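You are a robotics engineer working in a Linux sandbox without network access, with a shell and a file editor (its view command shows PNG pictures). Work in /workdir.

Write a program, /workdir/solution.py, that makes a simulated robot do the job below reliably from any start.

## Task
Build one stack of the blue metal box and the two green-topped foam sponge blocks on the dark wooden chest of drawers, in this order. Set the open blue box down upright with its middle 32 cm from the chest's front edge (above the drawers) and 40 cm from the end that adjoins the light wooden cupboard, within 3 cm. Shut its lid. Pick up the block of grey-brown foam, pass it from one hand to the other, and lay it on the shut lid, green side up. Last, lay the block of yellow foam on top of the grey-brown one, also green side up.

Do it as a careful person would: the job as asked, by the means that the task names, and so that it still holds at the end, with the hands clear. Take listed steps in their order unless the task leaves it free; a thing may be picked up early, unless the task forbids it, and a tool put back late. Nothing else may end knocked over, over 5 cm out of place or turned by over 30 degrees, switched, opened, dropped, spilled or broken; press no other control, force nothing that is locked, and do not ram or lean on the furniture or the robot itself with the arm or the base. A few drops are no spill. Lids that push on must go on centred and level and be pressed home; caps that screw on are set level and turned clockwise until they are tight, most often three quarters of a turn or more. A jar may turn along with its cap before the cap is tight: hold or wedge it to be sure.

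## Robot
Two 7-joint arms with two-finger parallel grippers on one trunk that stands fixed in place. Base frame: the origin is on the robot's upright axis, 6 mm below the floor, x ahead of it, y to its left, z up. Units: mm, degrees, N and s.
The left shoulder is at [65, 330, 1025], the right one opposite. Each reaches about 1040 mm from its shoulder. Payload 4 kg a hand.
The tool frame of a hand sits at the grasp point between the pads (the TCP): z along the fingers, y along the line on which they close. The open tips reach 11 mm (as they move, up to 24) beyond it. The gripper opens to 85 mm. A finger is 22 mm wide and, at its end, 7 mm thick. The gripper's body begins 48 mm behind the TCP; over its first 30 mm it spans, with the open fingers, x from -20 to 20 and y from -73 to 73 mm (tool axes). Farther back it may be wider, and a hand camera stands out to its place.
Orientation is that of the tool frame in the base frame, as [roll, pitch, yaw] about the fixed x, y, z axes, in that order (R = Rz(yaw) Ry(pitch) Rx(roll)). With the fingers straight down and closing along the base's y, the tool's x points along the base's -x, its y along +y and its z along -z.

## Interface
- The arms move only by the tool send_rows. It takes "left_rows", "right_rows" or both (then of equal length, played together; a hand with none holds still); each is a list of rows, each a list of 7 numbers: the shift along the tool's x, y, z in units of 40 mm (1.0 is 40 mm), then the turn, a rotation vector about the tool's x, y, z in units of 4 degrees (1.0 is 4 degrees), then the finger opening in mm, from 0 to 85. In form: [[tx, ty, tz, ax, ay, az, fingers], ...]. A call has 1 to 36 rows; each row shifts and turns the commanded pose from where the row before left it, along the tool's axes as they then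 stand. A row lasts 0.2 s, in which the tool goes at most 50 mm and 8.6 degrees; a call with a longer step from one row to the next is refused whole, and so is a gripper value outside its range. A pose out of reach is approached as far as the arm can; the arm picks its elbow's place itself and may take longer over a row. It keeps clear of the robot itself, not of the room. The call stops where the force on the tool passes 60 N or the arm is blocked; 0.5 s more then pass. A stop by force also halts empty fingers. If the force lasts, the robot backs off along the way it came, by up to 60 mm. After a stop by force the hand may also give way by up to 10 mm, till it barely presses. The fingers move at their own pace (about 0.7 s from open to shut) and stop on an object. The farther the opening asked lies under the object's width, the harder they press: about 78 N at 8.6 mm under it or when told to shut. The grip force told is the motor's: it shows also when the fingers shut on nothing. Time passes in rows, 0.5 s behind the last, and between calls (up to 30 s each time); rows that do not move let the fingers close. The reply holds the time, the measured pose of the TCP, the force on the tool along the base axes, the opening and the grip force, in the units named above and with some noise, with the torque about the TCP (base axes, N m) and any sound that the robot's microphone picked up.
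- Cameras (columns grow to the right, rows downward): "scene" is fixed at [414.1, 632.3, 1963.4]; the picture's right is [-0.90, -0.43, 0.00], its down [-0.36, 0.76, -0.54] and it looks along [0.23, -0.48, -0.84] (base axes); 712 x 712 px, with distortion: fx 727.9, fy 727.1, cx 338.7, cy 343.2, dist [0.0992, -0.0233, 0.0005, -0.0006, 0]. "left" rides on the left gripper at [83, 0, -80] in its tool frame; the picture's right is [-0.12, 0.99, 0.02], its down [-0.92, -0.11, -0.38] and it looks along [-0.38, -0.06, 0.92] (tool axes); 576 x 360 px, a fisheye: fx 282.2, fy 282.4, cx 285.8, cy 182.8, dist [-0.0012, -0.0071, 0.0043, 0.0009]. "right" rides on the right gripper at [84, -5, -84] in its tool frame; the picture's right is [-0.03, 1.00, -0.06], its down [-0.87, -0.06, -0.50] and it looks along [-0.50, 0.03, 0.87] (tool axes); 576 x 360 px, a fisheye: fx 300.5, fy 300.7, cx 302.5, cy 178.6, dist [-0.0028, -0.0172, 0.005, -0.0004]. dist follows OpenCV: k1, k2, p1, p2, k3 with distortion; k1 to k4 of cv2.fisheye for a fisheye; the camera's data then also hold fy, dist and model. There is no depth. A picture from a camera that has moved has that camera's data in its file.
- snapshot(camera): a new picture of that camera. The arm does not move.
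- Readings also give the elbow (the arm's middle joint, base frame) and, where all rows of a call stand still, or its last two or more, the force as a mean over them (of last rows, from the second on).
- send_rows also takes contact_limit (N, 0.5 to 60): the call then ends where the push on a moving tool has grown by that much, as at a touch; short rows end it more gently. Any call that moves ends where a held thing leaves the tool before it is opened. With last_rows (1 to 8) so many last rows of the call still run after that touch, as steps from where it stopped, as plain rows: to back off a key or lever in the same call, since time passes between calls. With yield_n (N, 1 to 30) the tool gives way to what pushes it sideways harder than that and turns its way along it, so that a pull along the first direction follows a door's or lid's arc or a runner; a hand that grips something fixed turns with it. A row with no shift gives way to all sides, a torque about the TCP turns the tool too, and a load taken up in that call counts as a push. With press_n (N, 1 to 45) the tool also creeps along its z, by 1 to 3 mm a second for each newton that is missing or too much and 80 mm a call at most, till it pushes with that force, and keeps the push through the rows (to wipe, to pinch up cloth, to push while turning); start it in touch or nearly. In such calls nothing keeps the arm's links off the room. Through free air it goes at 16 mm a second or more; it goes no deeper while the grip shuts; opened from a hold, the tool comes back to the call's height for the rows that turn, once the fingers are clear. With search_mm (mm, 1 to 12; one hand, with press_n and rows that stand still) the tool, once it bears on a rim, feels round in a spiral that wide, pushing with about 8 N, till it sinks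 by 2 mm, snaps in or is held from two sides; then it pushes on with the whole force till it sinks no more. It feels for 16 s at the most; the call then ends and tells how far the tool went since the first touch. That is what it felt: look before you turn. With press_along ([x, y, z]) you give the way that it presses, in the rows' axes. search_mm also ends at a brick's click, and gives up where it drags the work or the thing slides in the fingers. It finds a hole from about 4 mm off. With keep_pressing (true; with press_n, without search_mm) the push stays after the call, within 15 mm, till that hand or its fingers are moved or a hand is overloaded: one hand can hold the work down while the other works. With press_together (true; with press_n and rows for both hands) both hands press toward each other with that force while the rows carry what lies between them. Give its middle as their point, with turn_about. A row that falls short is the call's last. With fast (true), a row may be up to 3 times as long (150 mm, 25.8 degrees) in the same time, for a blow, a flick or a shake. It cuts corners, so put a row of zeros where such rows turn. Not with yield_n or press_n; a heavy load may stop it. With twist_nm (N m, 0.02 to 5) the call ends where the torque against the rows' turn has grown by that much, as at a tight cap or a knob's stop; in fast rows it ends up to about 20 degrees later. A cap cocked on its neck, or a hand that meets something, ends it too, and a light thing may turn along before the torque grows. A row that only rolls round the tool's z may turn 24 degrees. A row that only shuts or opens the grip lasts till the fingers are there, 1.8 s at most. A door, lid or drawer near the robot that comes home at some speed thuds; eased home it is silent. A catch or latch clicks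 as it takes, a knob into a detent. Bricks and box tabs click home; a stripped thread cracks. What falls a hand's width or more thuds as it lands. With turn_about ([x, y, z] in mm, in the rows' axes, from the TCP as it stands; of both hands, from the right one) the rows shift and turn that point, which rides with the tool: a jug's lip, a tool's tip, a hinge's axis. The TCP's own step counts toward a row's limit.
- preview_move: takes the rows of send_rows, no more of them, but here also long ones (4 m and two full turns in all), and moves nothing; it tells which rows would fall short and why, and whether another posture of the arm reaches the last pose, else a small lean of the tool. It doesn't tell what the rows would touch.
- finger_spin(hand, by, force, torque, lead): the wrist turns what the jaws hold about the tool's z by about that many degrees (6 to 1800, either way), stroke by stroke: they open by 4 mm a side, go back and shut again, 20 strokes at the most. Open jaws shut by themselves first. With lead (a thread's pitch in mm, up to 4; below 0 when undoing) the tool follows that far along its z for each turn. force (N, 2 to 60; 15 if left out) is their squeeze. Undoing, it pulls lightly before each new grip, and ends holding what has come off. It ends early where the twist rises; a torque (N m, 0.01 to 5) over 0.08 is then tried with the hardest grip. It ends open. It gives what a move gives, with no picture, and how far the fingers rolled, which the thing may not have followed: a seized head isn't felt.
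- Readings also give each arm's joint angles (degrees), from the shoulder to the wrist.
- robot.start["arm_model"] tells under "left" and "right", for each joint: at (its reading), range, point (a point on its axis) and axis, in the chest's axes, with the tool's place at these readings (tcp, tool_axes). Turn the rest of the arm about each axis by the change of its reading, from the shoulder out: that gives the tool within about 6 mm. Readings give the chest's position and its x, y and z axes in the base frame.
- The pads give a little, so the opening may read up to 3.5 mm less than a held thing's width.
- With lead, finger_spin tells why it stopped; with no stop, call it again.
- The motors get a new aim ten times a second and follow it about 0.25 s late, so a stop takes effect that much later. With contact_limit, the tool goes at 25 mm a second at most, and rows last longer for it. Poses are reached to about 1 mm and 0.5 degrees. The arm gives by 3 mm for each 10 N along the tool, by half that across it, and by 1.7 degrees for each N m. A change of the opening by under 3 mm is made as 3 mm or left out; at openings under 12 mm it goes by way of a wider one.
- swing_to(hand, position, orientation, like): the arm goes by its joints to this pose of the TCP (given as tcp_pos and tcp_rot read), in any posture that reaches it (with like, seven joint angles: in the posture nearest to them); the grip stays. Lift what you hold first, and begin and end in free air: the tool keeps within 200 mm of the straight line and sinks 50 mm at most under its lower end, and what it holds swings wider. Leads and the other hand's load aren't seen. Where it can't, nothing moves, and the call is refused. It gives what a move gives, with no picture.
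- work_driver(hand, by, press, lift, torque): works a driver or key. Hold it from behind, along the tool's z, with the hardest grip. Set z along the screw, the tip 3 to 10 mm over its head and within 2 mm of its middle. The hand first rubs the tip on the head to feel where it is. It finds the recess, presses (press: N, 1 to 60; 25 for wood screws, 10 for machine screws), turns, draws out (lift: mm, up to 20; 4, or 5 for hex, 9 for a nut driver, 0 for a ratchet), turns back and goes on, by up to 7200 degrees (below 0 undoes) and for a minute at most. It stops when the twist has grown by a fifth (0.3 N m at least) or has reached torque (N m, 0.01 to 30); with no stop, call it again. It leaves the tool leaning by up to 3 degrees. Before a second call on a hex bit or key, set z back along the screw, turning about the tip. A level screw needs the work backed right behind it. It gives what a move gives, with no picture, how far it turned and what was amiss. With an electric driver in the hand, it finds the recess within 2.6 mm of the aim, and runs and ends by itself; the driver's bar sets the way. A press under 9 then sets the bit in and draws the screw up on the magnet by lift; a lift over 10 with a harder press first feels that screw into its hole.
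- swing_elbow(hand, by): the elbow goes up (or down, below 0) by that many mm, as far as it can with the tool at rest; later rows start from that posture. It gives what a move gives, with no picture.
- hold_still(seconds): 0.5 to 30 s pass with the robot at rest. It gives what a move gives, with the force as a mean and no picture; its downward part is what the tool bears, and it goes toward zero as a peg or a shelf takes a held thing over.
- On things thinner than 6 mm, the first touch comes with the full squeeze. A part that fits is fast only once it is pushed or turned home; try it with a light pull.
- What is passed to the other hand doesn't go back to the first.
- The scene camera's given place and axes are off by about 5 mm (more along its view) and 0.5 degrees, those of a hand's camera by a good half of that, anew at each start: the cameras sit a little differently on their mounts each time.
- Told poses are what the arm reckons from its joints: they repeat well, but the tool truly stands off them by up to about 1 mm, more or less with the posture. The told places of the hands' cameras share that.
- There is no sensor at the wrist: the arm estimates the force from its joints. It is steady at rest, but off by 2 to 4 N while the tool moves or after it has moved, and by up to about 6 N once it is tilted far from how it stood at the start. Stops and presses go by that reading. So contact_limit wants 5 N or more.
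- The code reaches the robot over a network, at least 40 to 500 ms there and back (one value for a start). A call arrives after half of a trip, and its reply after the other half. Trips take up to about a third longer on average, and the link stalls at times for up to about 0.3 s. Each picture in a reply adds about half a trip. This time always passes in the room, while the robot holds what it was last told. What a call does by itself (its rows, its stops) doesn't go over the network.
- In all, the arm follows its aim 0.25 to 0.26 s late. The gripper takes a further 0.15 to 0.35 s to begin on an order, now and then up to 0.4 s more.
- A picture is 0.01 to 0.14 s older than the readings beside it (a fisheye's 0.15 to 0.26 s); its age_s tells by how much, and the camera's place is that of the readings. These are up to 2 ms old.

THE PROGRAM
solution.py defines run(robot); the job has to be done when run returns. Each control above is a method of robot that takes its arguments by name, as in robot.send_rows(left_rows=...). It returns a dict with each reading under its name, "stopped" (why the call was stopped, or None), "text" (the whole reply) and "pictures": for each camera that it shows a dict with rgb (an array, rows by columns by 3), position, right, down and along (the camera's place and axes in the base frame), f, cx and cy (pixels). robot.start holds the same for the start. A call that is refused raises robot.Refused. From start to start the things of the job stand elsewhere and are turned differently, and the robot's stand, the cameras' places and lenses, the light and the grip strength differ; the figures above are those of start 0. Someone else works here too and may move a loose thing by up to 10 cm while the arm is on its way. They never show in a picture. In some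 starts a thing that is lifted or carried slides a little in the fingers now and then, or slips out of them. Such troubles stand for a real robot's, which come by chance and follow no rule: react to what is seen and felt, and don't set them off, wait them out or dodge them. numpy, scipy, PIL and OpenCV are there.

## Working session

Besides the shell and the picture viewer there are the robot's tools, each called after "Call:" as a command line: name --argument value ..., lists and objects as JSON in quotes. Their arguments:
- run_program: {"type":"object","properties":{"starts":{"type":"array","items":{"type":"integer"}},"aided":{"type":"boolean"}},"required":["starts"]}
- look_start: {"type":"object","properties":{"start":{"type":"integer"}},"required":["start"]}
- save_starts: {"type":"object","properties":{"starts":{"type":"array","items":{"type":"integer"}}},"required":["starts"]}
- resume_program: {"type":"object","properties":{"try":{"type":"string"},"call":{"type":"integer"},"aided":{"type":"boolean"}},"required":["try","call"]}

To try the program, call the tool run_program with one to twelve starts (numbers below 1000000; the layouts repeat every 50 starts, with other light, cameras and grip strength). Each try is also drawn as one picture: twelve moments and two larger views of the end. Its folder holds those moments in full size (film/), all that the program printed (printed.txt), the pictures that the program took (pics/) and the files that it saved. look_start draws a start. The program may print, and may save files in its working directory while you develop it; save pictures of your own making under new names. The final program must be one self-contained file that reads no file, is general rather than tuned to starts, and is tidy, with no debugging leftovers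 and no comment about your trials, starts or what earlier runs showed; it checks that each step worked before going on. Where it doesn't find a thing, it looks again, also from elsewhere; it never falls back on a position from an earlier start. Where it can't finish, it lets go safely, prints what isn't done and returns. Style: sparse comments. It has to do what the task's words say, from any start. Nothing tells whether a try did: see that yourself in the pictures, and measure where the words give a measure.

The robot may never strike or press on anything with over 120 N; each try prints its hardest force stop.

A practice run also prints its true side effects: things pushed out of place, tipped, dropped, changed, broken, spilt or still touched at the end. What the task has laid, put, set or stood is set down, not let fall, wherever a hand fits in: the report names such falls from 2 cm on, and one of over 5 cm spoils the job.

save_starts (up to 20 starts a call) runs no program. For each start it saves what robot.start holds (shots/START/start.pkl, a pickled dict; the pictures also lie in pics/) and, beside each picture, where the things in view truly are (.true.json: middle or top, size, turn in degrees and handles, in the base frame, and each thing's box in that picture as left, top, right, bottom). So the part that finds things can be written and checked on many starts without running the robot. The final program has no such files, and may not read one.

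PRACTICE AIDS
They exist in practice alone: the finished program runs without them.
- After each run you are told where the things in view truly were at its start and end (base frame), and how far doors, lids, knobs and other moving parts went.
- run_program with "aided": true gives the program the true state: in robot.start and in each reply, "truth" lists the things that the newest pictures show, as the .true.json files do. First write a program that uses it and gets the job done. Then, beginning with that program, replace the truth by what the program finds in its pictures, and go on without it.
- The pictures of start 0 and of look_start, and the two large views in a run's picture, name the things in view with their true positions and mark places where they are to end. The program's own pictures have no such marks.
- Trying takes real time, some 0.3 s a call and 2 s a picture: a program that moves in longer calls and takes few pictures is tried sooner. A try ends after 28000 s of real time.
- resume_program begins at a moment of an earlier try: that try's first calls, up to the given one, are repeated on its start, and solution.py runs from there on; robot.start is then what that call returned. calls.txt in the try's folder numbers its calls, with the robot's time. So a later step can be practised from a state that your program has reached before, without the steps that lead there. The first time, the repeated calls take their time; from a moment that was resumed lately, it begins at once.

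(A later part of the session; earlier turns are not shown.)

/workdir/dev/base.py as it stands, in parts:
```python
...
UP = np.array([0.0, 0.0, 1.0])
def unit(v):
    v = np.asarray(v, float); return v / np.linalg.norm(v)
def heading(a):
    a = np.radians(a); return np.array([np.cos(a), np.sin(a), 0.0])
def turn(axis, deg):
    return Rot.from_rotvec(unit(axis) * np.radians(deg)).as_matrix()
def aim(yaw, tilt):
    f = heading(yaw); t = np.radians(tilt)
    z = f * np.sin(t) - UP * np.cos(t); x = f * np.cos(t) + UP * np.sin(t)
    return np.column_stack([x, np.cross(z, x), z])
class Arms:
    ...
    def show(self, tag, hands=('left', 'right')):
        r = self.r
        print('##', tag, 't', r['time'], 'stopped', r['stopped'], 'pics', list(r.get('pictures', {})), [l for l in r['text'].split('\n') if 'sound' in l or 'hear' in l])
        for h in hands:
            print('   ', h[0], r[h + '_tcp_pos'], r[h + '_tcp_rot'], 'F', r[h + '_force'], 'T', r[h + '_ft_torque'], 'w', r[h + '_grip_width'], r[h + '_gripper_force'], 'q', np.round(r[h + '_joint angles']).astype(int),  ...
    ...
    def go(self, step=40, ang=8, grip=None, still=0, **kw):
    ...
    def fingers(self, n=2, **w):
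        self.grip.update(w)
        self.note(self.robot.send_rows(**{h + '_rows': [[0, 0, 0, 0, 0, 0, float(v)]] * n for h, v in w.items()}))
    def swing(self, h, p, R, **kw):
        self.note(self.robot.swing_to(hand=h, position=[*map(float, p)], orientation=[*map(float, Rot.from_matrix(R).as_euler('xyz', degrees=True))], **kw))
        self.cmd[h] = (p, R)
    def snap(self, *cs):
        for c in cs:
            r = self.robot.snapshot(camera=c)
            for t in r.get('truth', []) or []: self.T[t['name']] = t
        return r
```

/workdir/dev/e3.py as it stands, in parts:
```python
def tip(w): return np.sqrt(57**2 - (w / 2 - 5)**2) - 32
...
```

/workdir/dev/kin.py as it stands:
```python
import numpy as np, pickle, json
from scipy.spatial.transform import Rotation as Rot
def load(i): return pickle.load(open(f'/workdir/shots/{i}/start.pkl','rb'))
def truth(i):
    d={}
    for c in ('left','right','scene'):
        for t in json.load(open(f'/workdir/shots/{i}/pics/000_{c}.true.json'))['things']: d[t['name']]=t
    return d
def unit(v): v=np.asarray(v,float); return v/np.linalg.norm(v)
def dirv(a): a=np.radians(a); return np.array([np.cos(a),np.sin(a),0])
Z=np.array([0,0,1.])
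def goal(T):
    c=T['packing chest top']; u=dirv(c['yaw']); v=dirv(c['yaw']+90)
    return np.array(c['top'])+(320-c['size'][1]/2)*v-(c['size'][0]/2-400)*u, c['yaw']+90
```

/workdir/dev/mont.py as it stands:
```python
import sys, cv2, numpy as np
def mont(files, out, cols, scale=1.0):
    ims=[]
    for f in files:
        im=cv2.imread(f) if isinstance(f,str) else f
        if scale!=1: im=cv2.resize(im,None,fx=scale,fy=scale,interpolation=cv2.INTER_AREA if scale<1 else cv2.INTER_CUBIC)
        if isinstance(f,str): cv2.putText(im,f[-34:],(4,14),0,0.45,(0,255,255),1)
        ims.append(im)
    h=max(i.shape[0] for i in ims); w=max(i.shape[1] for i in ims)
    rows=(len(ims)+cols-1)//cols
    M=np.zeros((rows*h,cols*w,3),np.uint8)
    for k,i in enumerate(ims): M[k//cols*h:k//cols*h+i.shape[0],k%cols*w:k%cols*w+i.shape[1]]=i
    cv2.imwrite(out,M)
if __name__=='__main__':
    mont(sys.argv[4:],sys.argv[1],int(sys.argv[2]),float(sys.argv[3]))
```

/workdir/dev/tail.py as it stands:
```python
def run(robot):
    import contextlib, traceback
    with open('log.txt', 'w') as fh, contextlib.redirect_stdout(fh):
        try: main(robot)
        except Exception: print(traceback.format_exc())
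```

View /workdir/view/m1.png

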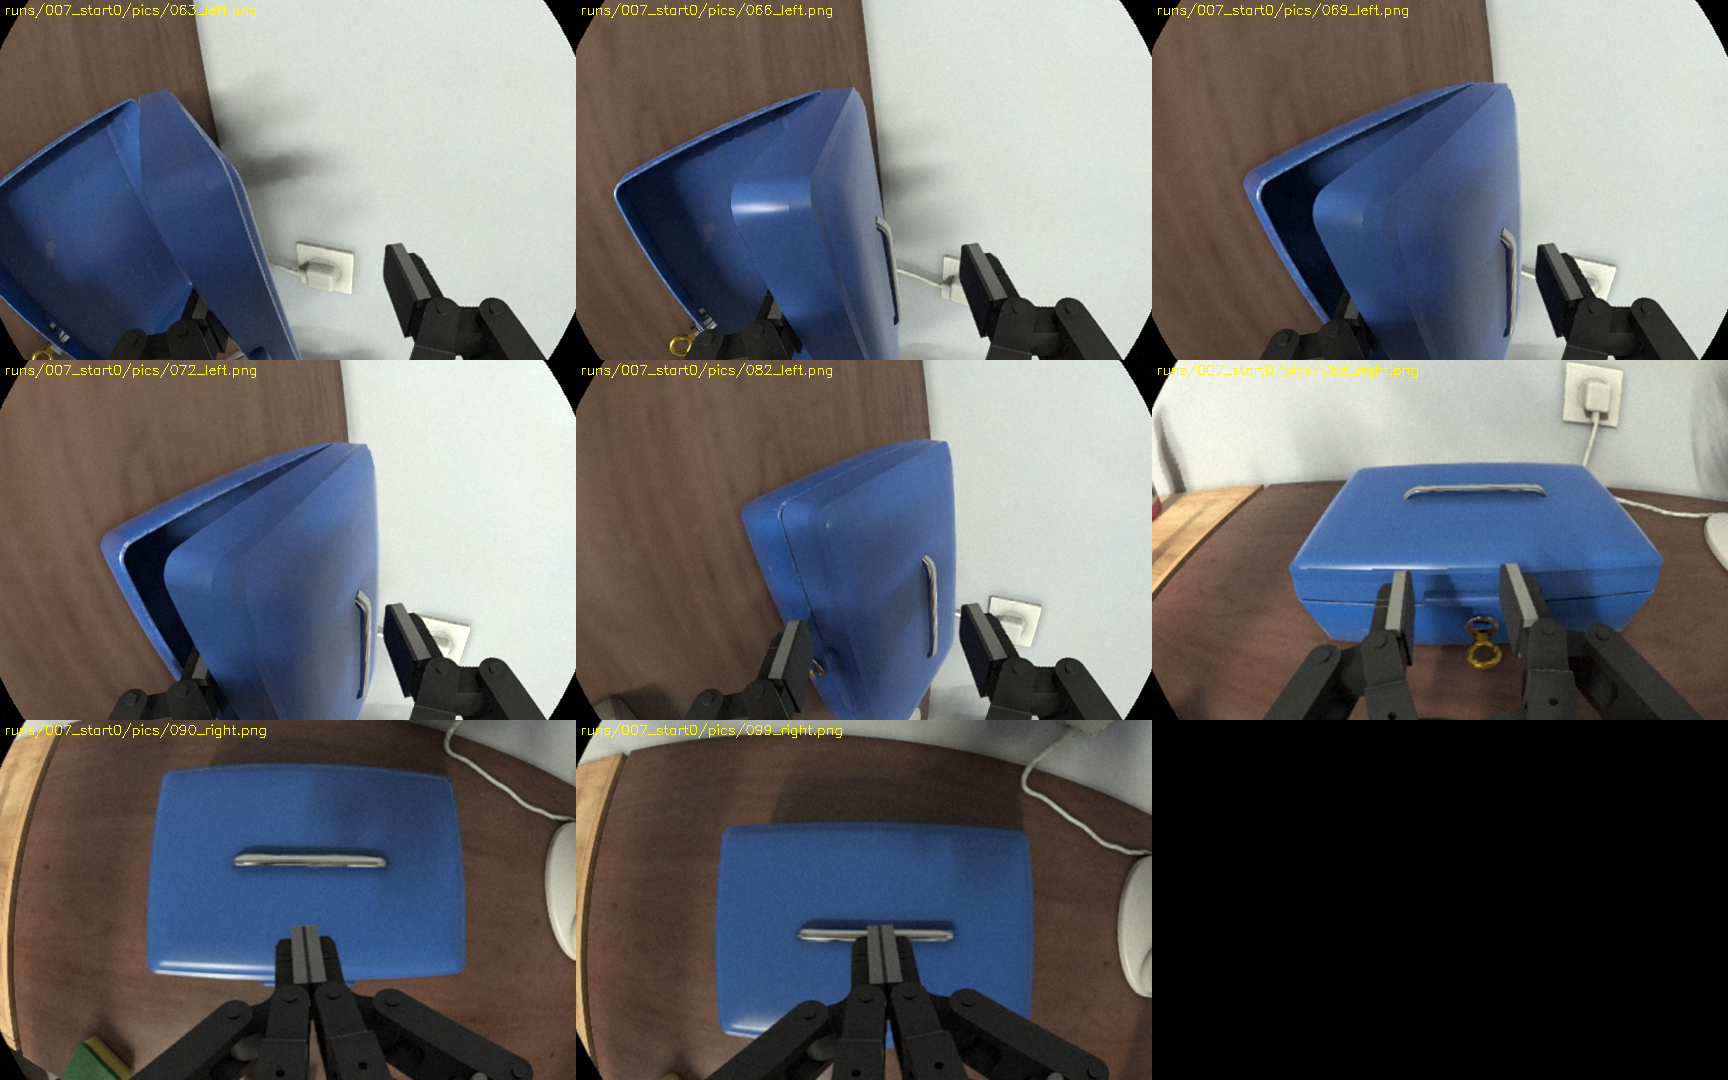

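```bash
cd /workdir
cat > dev/cam.py <<'E'
import numpy as np, cv2, json
class View:
    def __init__(s, p):
        s.rgb = np.asarray(p['rgb']); s.at = np.array(p['position'], float)
        u, _, vt = np.linalg.svd(np.column_stack([p['right'], p['down'], p['along']])); s.R = u @ vt
        s.K = np.array([[p['f'], 0, p['cx']], [0, p.get('fy', p['f']), p['cy']], [0, 0, 1.]])
        s.fish = p.get('model') == 'fisheye'; s.D = np.array(p.get('dist', [0] * 5), float)
    def project(s, P):
        c = (np.asarray(P, float).reshape(-1, 3) - s.at) @ s.R
        if s.fish: return cv2.fisheye.projectPoints(c[None], np.zeros(3), np.zeros(3), s.K, s.D[:4])[0].reshape(-1, 2)
        return cv2.projectPoints(c, np.zeros(3), np.zeros(3), s.K, s.D)[0].reshape(-1, 2)
E
python3 - <<'E'
import sys; sys.path.insert(0,'dev')
from kin import *; from cam import *; from mont import mont
import os
ids=sorted(int(x) for x in os.listdir('shots'))
from collections import Counter
print(Counter((c,p.get('model'),p['rgb'].shape) for i in ids for c,p in load(i)['pictures'].items()))
for c in ('left','right','scene'):
    fs=[load(i)['pictures'][c]['f'] for i in ids]; print(c,min(fs),max(fs))
for c in ('left','right'):
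    M=[]
    for i in ids:
        s=load(i); v=View(s['pictures'][c]); R=Rot.from_euler('xyz',s[c+'_tcp_rot'],degrees=True).as_matrix()
        M.append([*(R.T@(v.at-s[c+'_tcp_pos'])),*(R.T@v.R[:,2]),*(R.T@v.R[:,0])])
    print(c,np.min(M,0).round(2),np.max(M,0).round(2))
ims=[];hs=[]
for i in ids:
    s=load(i); T=truth(i); ch=T['packing chest top']; u=dirv(ch['yaw']); w=dirv(ch['yaw']+90)
    o=np.array(ch['top'])-u*ch['size'][0]/2-w*ch['size'][1]/2
    if i<16:
        v=View(s['pictures']['scene'])
        a,d=np.meshgrid(np.arange(-60,50,1.),np.arange(540,-40,-1.5))
        px=v.project(o+a[...,None]*u+d[...,None]*w).reshape(*a.shape,2).astype('float32')
        im=cv2.remap(v.rgb,px,None,1)[...,::-1].copy(); im[::12,60]=(0,255,0); im[::12,40]=(0,0,255); im[360,::6]=(0,255,0); ims.append(im)
    if i in (7,8,2,15,21,26):
        v=View(s['pictures']['scene']); R=Rot.from_euler('xyz',s['right_tcp_rot'],degrees=True).as_matrix()
        a,d=np.meshgrid(np.arange(-146,147,1.),np.arange(-260,40,1.))
        px=v.project(np.array(s['right_tcp_pos'])+a[...,None]*R[:,0]+d[...,None]*R[:,2]).reshape(*a.shape,2).astype('float32')
        im=cv2.remap(v.rgb,px,None,1)[...,::-1]; im=(255*(im/255.)**0.6).astype('uint8'); im[0::20,6::20]=(0,255,0); im[260,146]=(0,0,255); hs.append(im)
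a=np.hstack(ims); b=np.hstack(hs); cv2.imwrite('view/z.png',np.vstack([a[:,:b.shape[1]],b]))
E
```

```text
Counter({('scene', 'radial', (712, 712, 3)): 40, ('right', 'fisheye', (360, 576, 3)): 40, ('left', 'fisheye', (360, 576, 3)): 40})
left 280.3 328.7
right 284.1 333.7
scene 550.3 970.5
left [ 7.424e+01 -5.500e+00 -8.590e+01 -5.100e-01 -7.000e-02  8.600e-01
 -1.200e-01  9.900e-01 -8.000e-02] [ 8.420e+01  6.400e+00 -7.944e+01 -3.600e-01  7.000e-02  9.300e-01
  1.000e-01  1.000e+00  9.000e-02]
right [ 7.437e+01 -5.800e+00 -8.710e+01 -5.100e-01 -7.000e-02  8.600e-01
 -1.000e-01  9.900e-01 -1.000e-01] [ 8.55e+01  5.12e+00 -8.00e+01 -3.50e-01  7.00e-02  9.40e-01  1.00e-01
  1.00e+00  9.00e-02]
```

View /workdir/view/z.png

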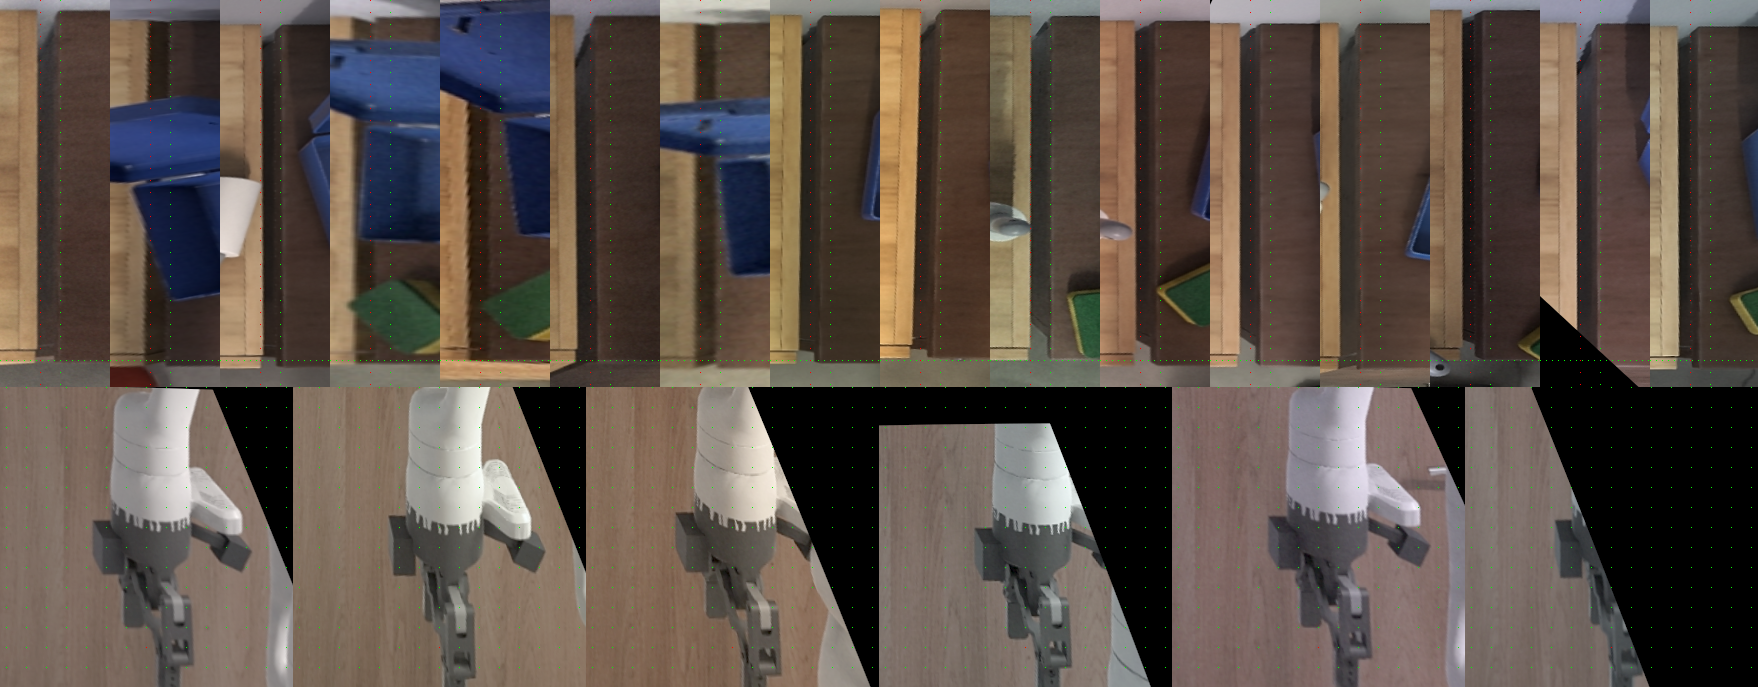

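```bash
cd /workdir; cat > dev/e4.py <<'E'
SIDE = {'left': 1, 'right': -1}
def posture(hand, p, R):
    s = SIDE[hand]; a, b = 420.8, 314.4
    w = p - 309.5 * R[:, 2] - np.array([60, 330 * s, 1025.]); d = np.linalg.norm(w)
    if d > 733: return None
    u = w / d; along = (a * a - b * b + d * d) / (2 * d)
    bend = np.degrees(np.arccos((d * d - a * a - b * b) / (2 * a * b))); best = []
    for sw in range(-60, 61, 10):
        e = u * along + np.sqrt(a * a - along**2) * turn(u, sw + .1) @ unit(UP - u * u[2])
        y = unit(np.cross(e, w)); F = np.column_stack([np.cross(y, e / a), y, e / a])
        q1, q2, q3 = Rot.from_matrix(F).as_euler('ZYZ', degrees=True)
        if abs(q3) > 90: q1, q2, q3 = q1 - 180 * np.sign(q1), -q2, q3 - 180 * np.sign(q3)
        q5, q6, q7 = Rot.from_matrix((F @ turn([0, 1, 0], bend)).T @ R @ turn(UP, 180)).as_euler('ZYZ', degrees=True)
        for wr in ((q5, q6, q7), (q5 - 180 * np.sign(q5), -q6, q7 - 180 * np.sign(q7))):
            q = np.array([-s * q1, q2, s * q3, bend, s * wr[0], wr[1], s * wr[2]])
            best.append((np.sum((q / [175, 126, 175, 145, 140, 117, 175])**6) + (sw / 70)**2, list(q)))
    return min(best)[1]
def main(robot):
    A = Arms(robot); T = A.T
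    A.snap('scene')
    def sp(n):
        c = np.array(T[n]['corners']); e = [c[1] - c[0], c[2] - c[1]]; e = max(e, key=lambda v: np.hypot(*v[:2]))
        return np.array(T[n]['centre']), np.degrees(np.arctan2(e[1], e[0]))
    def tell(n='grimy old sponge'): print(T[n], [s for s in A.r['text'].split('\n') if not s.startswith(('left', 'right', 'chest', 'time', 'stopped'))])
    c, yaw = sp('grimy old sponge'); yaw = (yaw + 90) % 180 - 90; z0 = 882; c[2] = z0
    FL = turn(UP, 180)
    R = aim(yaw, 20) @ FL; p = c - 22 * heading(yaw) + 29 * UP
    q = posture('right', p + 120 * UP, R); print(np.round(q))
    A.fingers(right=85, left=85)
    A.swing('right', p + 120 * UP, R, like=q); A.show('hover', ['right']); A.snap('right')
    A.go(right=(p + 40 * UP, R)); A.go(step=10, contact_limit=8, right=(p, R)); A.show('at', ['right']); A.snap('right')
    for w in (60, 56, 52, 48):
        A.fingers(right=w); print(w, A.r['right_grip_width'], A.r['right_gripper_force'])
    A.go(step=20, right=(p + 55 * UP, R)); A.snap('right'); tell()
    h = np.array([610, -40, z0 + 55.])
    A.go(step=25, right=(h - 22 * heading(90) + 29 * UP, aim(90, 20) @ FL)); A.show('offer', ['right']); A.snap('right'); tell()
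    RL = aim(-90, 60); pl = h - 25 * heading(-90) + 28 * UP
    pre = pl - 110 * RL[:, 2] + 30 * UP
    q = posture('left', pre, RL); print(np.round(q))
    A.swing('left', pre, RL, like=q); A.show('pre', ['left']); A.snap('left')
    A.go(left=(pl - 60 * RL[:, 2], RL))
    print(robot.preview_move(left_rows=[[0, 0, .25, 0, 0, 0, 85]] * 10)['text'][:500])
    A.go(step=10, contact_limit=8, left=(pl, RL)); A.show('take'); A.snap('left', 'scene')
    A.fingers(left=50); A.show('both'); A.fingers(right=85); A.show('given')
    pr, Rr = A.cmd['right']
    A.go(step=20, right=[(pr - 70 * Rr[:, 2], Rr), (pr - 120 * Rr[:, 2] - 150 * heading(70), Rr)]); A.snap('left'); tell()
    b = T['cash box']; by = b['yaw'] + 90; t = np.array(b['centre']) - 45 * heading(by); t[2] = z0 + 83.3
    hd = by - 90 + 3; RL2 = aim(hd, 60); pt = t - 25 * heading(hd) + 28 * UP
    A.go(step=20, left=[(pl + 55 * UP, RL), (pt + 25 * UP, RL2)]); A.show('over', ['left']); A.snap('left'); tell()
    A.go(step=5, still=3, left=(pt, RL2)); A.show('down', ['left']); A.snap('left'); tell()
    A.go(step=2, still=3, left=(pt - 4 * UP, RL2)); A.show('down', ['left']); A.snap('scene'); tell()
    A.fingers(left=80); A.go(step=20, left=(pt + 70 * UP - 30 * heading(hd), RL2)); A.snap('left', 'scene'); tell()
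E
cat dev/base.py dev/e4.py dev/tail.py > solution.py
```

```text
(no output)
```

Call:
resume_program --try "007_start0" --call 95 --aided true

```text
start 0: the program ran to its end; ended at 263 s after 36 calls; force stops 0; side effects: none; picture: runs/008_start0/film.png
truly, at the start (base frame, mm): cash box middle [734.0, 264.0, 909.0], turned -88.0 degrees; packing chest top top [762.0, -33.0, 882.0], turned -84.0 degrees; cash box lid middle [865.0, 270.0, 1018.0], turned to 105.0 degrees (shut 0.0, open 105.0); grimy old sponge middle [538.0, 39.0, 899.0]; sponge middle [512.0, 254.0, 899.0]
truly, at the end (base frame, mm): cash box middle [799.0, 54.0, 909.0], turned -78.0 degrees; packing chest top top [762.0, -33.0, 882.0], turned -84.0 degrees; cash box lid middle [797.0, 53.0, 959.0], turned to -0.0 degrees (shut 0.0, open 105.0); grimy old sponge middle [750.0, 51.0, 982.0]; sponge middle [512.0, 254.0, 899.0]; small brass cash box key middle [698.0, 33.0, 915.0], turned 12.0 degrees; desk fan plug middle [1021.0, -78.0, 1025.0], turned -84.0 degrees; top left packing chest drawer middle [669.0, 197.0, 752.0], slid to 0.0 (shut 0.0, open 421.0); desk fan speed dial middle [820.0, -330.0, 929.0], turned to 0.0 degrees (shut 0.0, open 120.0); desk fan vanes middle [847.0, -339.0, 1142.0], turned to 0.0 degrees (shut 0.0, open 180.0); desk fan cord middle [987.0, -192.0, 901.0]; top right packing chest drawer middle [718.0, -278.0, 752.0], slid to 0.0 (shut 0.0, open 421.0)
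truly, parts that move: cash box lid turns from 0 (shut) to 105 (open) degrees: 105 at the start, -0 to 105 on the way, -0 at the end; cash box lock turns from 0 (shut) to 90 (open) degrees: -0 at the start, -0 to -0 on the way, -0 at the end; desk fan speed dial turns from 0 (shut) to 120 (open) degrees: 0 at the start, 0 to 0 on the way, 0 at the end; desk fan vanes turns from 0 (shut) to 180 (open) degrees: 0 at the start, 0 to 0 on the way, 0 at the end; top right packing chest drawer slides from 0 (shut) to 421 (open) mm: 0 at the start, 0 to 0 on the way, 0 at the end; top left packing chest drawer slides from 0 (shut) to 421 (open) mm: 0 at the start, 0 to 0 on the way, 0 at the end; second left packing chest drawer slides from 0 (shut) to 421 (open) mm: -0 at the start, -0 to -0 on the way, -0 at the end
```

```bash
cd /workdir; D=$(ls -d runs/* | tail -1); cut -c1-420 $(find $D -name log.txt) | sed -E 's/ el \[[^]]*\]//; s/ T \[[^]]*\]//; s/\.0([],])/\1/g' ; python3 - <<E
import sys,glob,cv2; sys.path.insert(0,'dev')
from mont import mont
fs=sorted(glob.glob('$D/pics/*.png'))[1:]
mont([cv2.imread(f)[170:530,100:676] if 'scene' in f else f for f in fs],'view/m1.png',4,0.75)
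E
```

```text
[ 34.  29. -18.  76.  25.  64. 127.]
## hover t 210.1 stopped None pics [] []
    r [516.1, 37.3, 1031.3] [180, 20.1, -175.1] F [-0.4, -1.7, -2.8] w 84.8 0.1 q [ 34  29 -20  76  27  64 126] err [0.  0.2 0.3] [ 0.  -0.1 -0.1]
## at t 214.9 stopped None pics [] []
    r [517, 37.1, 910.6] [180, 20.1, -175.1] F [0, -2.6, -0.3] w 84.8 0.0 q [ 35  36 -17  88  33  47 117] err [ 0.9  0.  -0.4] [ 0.  -0.1 -0.1]
60 60.5 3.4
56 56.0 4.7
52 52.8 5.3
48 48.3 6.8
{'name': 'grimy old sponge', 'centre': [540, 39, 948], 'corners': [[582, 74, 934], [493, 66, 936], [499, 4, 936], [588, 12, 960]], 'top_z': 965.0} []
## offer t 228.1 stopped None pics [] []
    r [586, -37.6, 964.8] [180, 19.8, -112.2] F [0.1, -2.1, -0.1] w 48.3 5.2 q [  -6   82 -120   77   90  102  175] err [-24.   24.4  -1.2] [ -0.2   0.  -22.2]
{'name': 'grimy old sponge', 'centre': [594, -16, 946], 'corners': [[582, 37, 933], [549, -46, 935], [607, -68, 935], [640, 15, 958]], 'top_z': 964.0} []
[-10.  41. -15.  77. -54.  72. 111.]
## pre t 235.0 stopped None pics [] []
    l [610.4, 80.7, 1049.6] [-179.9, -60, -90.2] F [-1.7, -1.7, -1] w 85.1 0.2 q [-11  42 -17  76 -52  72 110] err [ 0.4  0.4 -0.4] [-0.  -0.  -0.1]
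every row is in reach
## take t 240.4 stopped stopped in row 6 (left hand): the force on the tool changed by as much as was asked (hand on the other arm); the commanded pose now lies on the row's line, as far along as the tool got pics [] []
    l [611, -8.7, 968.3] [180, -60, -90.2] F [-1.5, 0.6, -0.3] w 85.1 0.8 q [ -3  48 -18  80 -57  58 116] err [0. 0. 0.] [0. 0. 0.]
    r [587.4, -41.7, 961.9] [-179.9, 19.5, -112.2] F [0.2, -2.8, -1.3] w 48.3 4.7 q [  -7   82 -120   77   90  102  175] err [-22.6  20.3  -4.1] [ -0.5   0.  -22.2]
## both t 243.1 stopped None pics [] []
    l [608.5, -9, 968.8] [179.6, -60, -89.8] F [-3.9, 2.2, 0.3] w 50.4 1.7 q [ -3  48 -18  81 -57  58 116] err [-2.5 -0.3  0.5] [-0.   0.2  0.1]
    r [588.4, -42.3, 961.9] [-179.8, 19.4, -112.4] F [2.7, -3.5, -2.3] w 48.3 4.3 q [  -7   82 -120   77   91  102  175] err [-21.6  19.7  -4.1] [ -0.6  -0.1 -22.5]
## given t 244.8 stopped None pics [] []
    l [609.5, -8.8, 968.6] [179.9, -60, -89.9] F [-2.6, 0, -0.5] w 50.4 2.1 q [ -3  48 -18  81 -57  58 116] err [-1.5 -0.1  0.3] [0.  0.1 0.2]
    r [587.1, -41.2, 962.2] [-179.8, 19.4, -112.4] F [2.6, -2.2, -2.5] w 85.1 0.2 q [  -6   82 -120   78   91  102  175] err [-22.9  20.8  -3.8] [ -0.6  -0.1 -22.5]
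{'name': 'grimy old sponge', 'centre': [608, -31, 940], 'corners': [[589, 22, 939], [566, -69, 937], [626, -85, 938], [647, 7, 946]], 'top_z': 966.0} []
## over t 252.4 stopped None pics [] []
    l [747.1, 69.4, 1018] [179.9, -59.9, -74.7] F [-1.4, -0.8, -0.6] w 50.4 1.6 q [ -6  52 -14  61 -55  61  99] err [-1.4  0.6 -0.3] [0.1 0.1 0.2]
{'name': 'grimy old sponge', 'centre': [750, 48, 989], 'corners': [[718, 94, 994], [721, 1, 983], [783, 2, 983], [779, 94, 988]], 'top_z': 1012.0} []
## down t 255.3 stopped None pics [] []
    l [747.4, 68.5, 1000.5] [-179.2, -60.3, -75.4] F [-2.1, -0.6, 7.9] w 50.4 4.3 q [ -6  53 -13  63 -57  60 103] err [-1.1 -0.3  7.2] [-0.2 -0.5  0.3]
{'name': 'grimy old sponge', 'centre': [750, 49, 981], 'corners': [[718, 93, 982], [721, 2, 970], [783, 3, 970], [779, 95, 968]], 'top_z': 999.0} []
## down t 257.5 stopped None pics [] []
    l [747.9, 68.3, 998.6] [-179, -60.4, -75.6] F [-1.4, -0.7, 9.7] w 50.9 4.8 q [ -6  53 -13  63 -57  59 103] err [-0.6 -0.5  9.3] [-0.3 -0.6  0.3]
{'name': 'grimy old sponge', 'centre': [751, 49, 981], 'corners': [[718, 93, 968], [722, 2, 971], [783, 3, 970], [779, 95, 967]], 'top_z': 999.0} []
{'name': 'grimy old sponge', 'centre': [750, 51, 982], 'corners': [[717, 95, 995], [722, 4, 983], [784, 7, 995], [778, 98, 969]], 'top_z': 998.0} []
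```

View /workdir/view/m1.png

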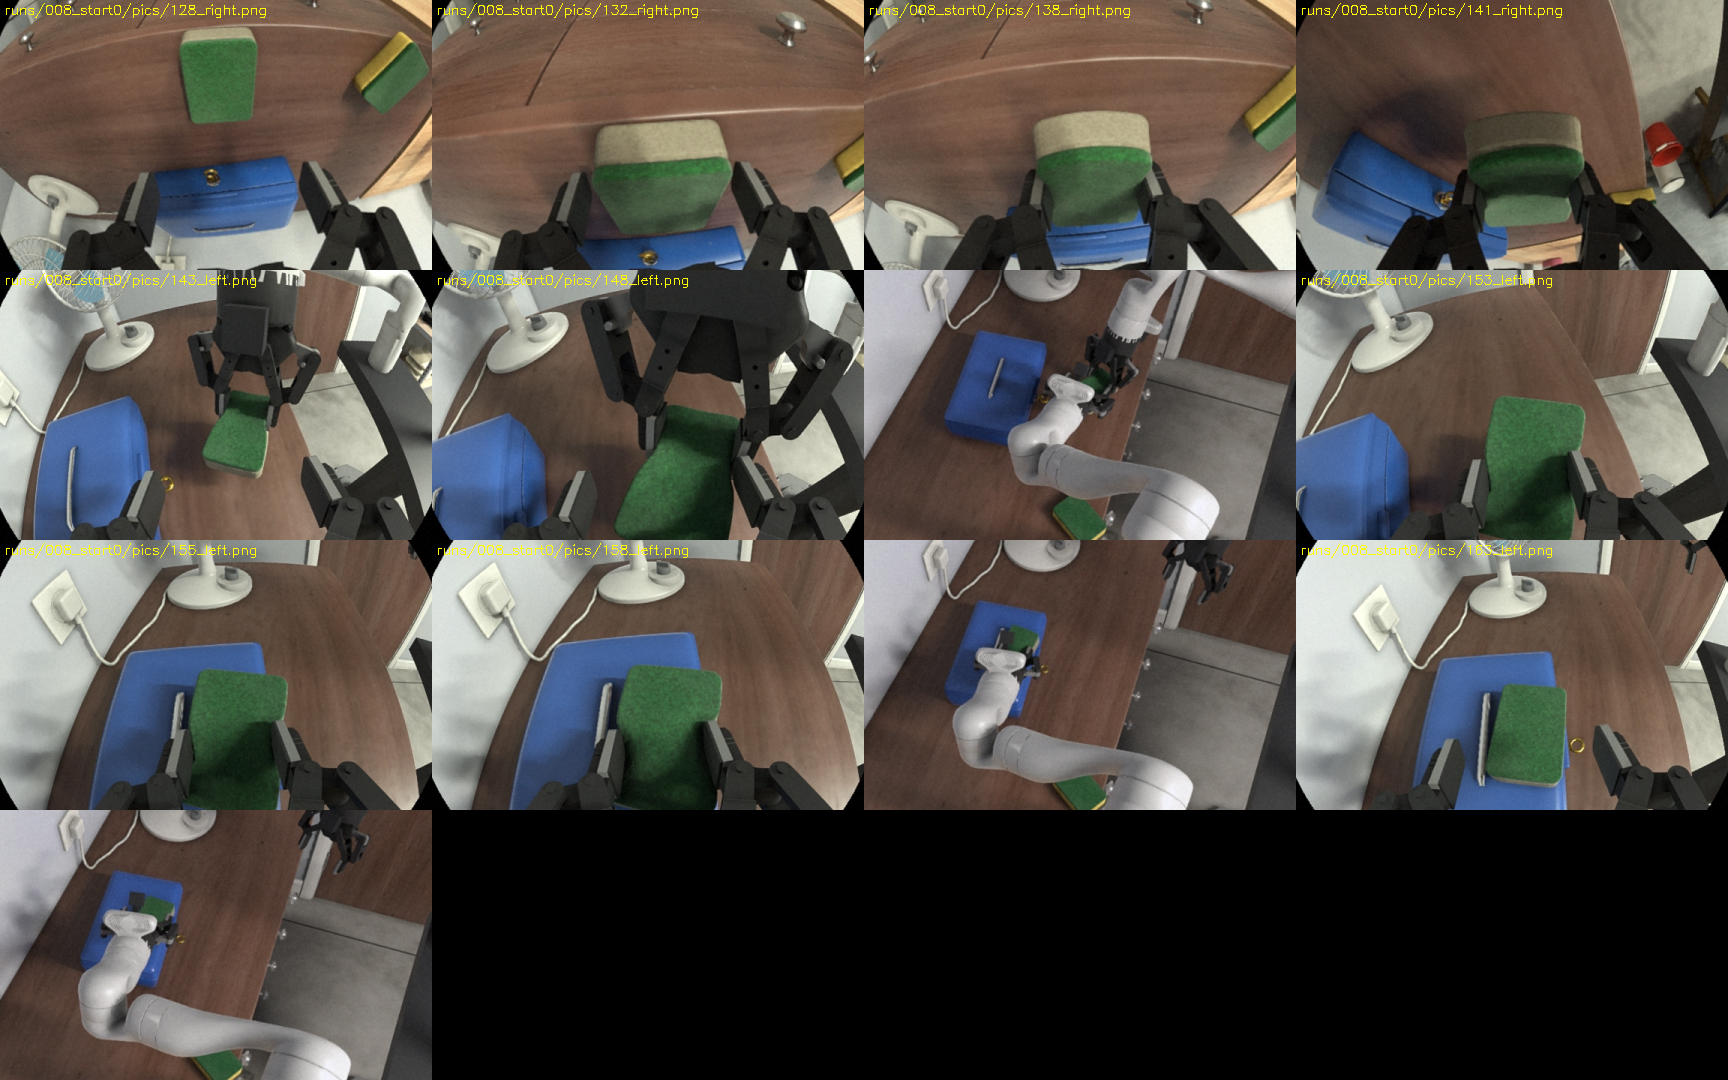

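```bash
cd /workdir
python3 - <<'E'
import sys; sys.path.insert(0,'dev')
from kin import *; from cam import *
import os
np.set_printoptions(precision=2,suppress=True,linewidth=200)
ids=sorted(int(x) for x in os.listdir('shots'))
S={}
for i in ids:
    s=load(i); T=truth(i); ch=T['packing chest top']; u=dirv(ch['yaw']); w=dirv(ch['yaw']+90)
    o=np.array(ch['top'])-u*ch['size'][0]/2-w*ch['size'][1]/2
    v=View(s['pictures']['scene']); im=np.log(cv2.GaussianBlur(v.rgb.astype('float32'),(0,0),1.0)+8)
    def add(k,P):
        px=v.project(P).round().astype(int); px=px[(px>=0).all(1)&(px<712).all(1)]
        if len(px): S.setdefault(k,[]).extend(im[px[:,1],px[:,0]])
    b=T['cash box']; f=dirv(b['yaw']+90); l=dirv(b['yaw'])
    add('box',[np.array(b['centre'])+a*f+c*l for a in (-50,0,50) for c in (-100,-50,50,100)])
    add('lid',[np.array(T['cash box lid']['centre'])+c*l for c in (-100,-50,50,100)])
    add('wood',[o+a*u+d*w for a in (450,520) for d in (230,300)])
    add('cup',[o-35*u+d*w for d in (30,60)])
    add('wall',[o+400*u+540*w+Z*d for d in (200,300)])
    for n in ('sponge','grimy old sponge'):
        c=np.array(T[n]['centre']); add('green',[c+[a,d,16] for a in (-12,12) for d in (-12,12)])
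        C=np.array(T[n]['corners']); M=(C+np.roll(C,1,0))/2; M[:,2]=c[2]-4
        k=np.argmax([unit(m-c)@unit(v.at-m) for m in M]); add(n,[M[k]])
for k,a in S.items():
    a=np.array(a); q=[0,2,10,50,90,98,100]
    print(k.ljust(8)[:8],'B-R',np.percentile(a[:,2]-a[:,0],q),'B-G',np.percentile(a[:,2]-a[:,1],q),'G-R',np.percentile(a[:,1]-a[:,0],q),'V',np.exp(np.percentile(a.max(1),[2,50,98])).round()-8)
E
```

```text
box      B-R [0.08 0.46 0.57 0.73 0.99 1.18 1.32] B-G [0.03 0.29 0.39 0.48 0.6  0.71 0.83] G-R [0.05 0.12 0.16 0.26 0.42 0.55 0.7 ] V [ 37.  78. 135.]
lid      B-R [0.31 0.45 0.6  0.87 1.04 1.13 1.16] B-G [0.28 0.3  0.39 0.53 0.63 0.66 0.68] G-R [0.01 0.11 0.22 0.33 0.46 0.54 0.57] V [ 57. 113. 161.]
wood     B-R [-0.62 -0.58 -0.52 -0.4  -0.26 -0.11  0.43] B-G [-0.34 -0.31 -0.24 -0.15 -0.05 -0.01  0.22] G-R [-0.34 -0.34 -0.31 -0.24 -0.16 -0.08  0.21] V [53. 73. 94.]
cup      B-R [-0.71 -0.67 -0.56 -0.44 -0.29 -0.12 -0.01] B-G [-0.46 -0.42 -0.36 -0.25 -0.15 -0.07  0.08] G-R [-0.3  -0.28 -0.25 -0.18 -0.09 -0.04 -0.01] V [ 45. 135. 206.]
wall     B-R [-0.15 -0.14 -0.1   0.02  0.15  0.17  0.18] B-G [-0.12 -0.1  -0.07  0.02  0.11  0.14  0.15] G-R [-0.09 -0.09 -0.07 -0.01  0.07  0.12  0.13] V [132. 155. 215.]
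green    B-R [-0.65 -0.16 -0.04  0.08  0.22  0.31  0.34] B-G [-0.57 -0.51 -0.46 -0.35 -0.24 -0.18 -0.11] G-R [-0.3   0.19  0.31  0.44  0.55  0.61  0.65] V [48. 72. 99.]
sponge   B-R [-0.97 -0.95 -0.88 -0.62  0.02  0.15  0.22] B-G [-0.78 -0.76 -0.71 -0.52 -0.38 -0.32 -0.31] G-R [-0.23 -0.23 -0.2  -0.1   0.47  0.53  0.53] V [ 33.  74. 184.]
grimy ol B-R [-0.44 -0.44 -0.33 -0.19  0.02  0.06  0.1 ] B-G [-0.44 -0.43 -0.35 -0.17 -0.1  -0.08 -0.05] G-R [-0.19 -0.18 -0.16 -0.05  0.34  0.46  0.47] V [ 30.  58. 111.]
```

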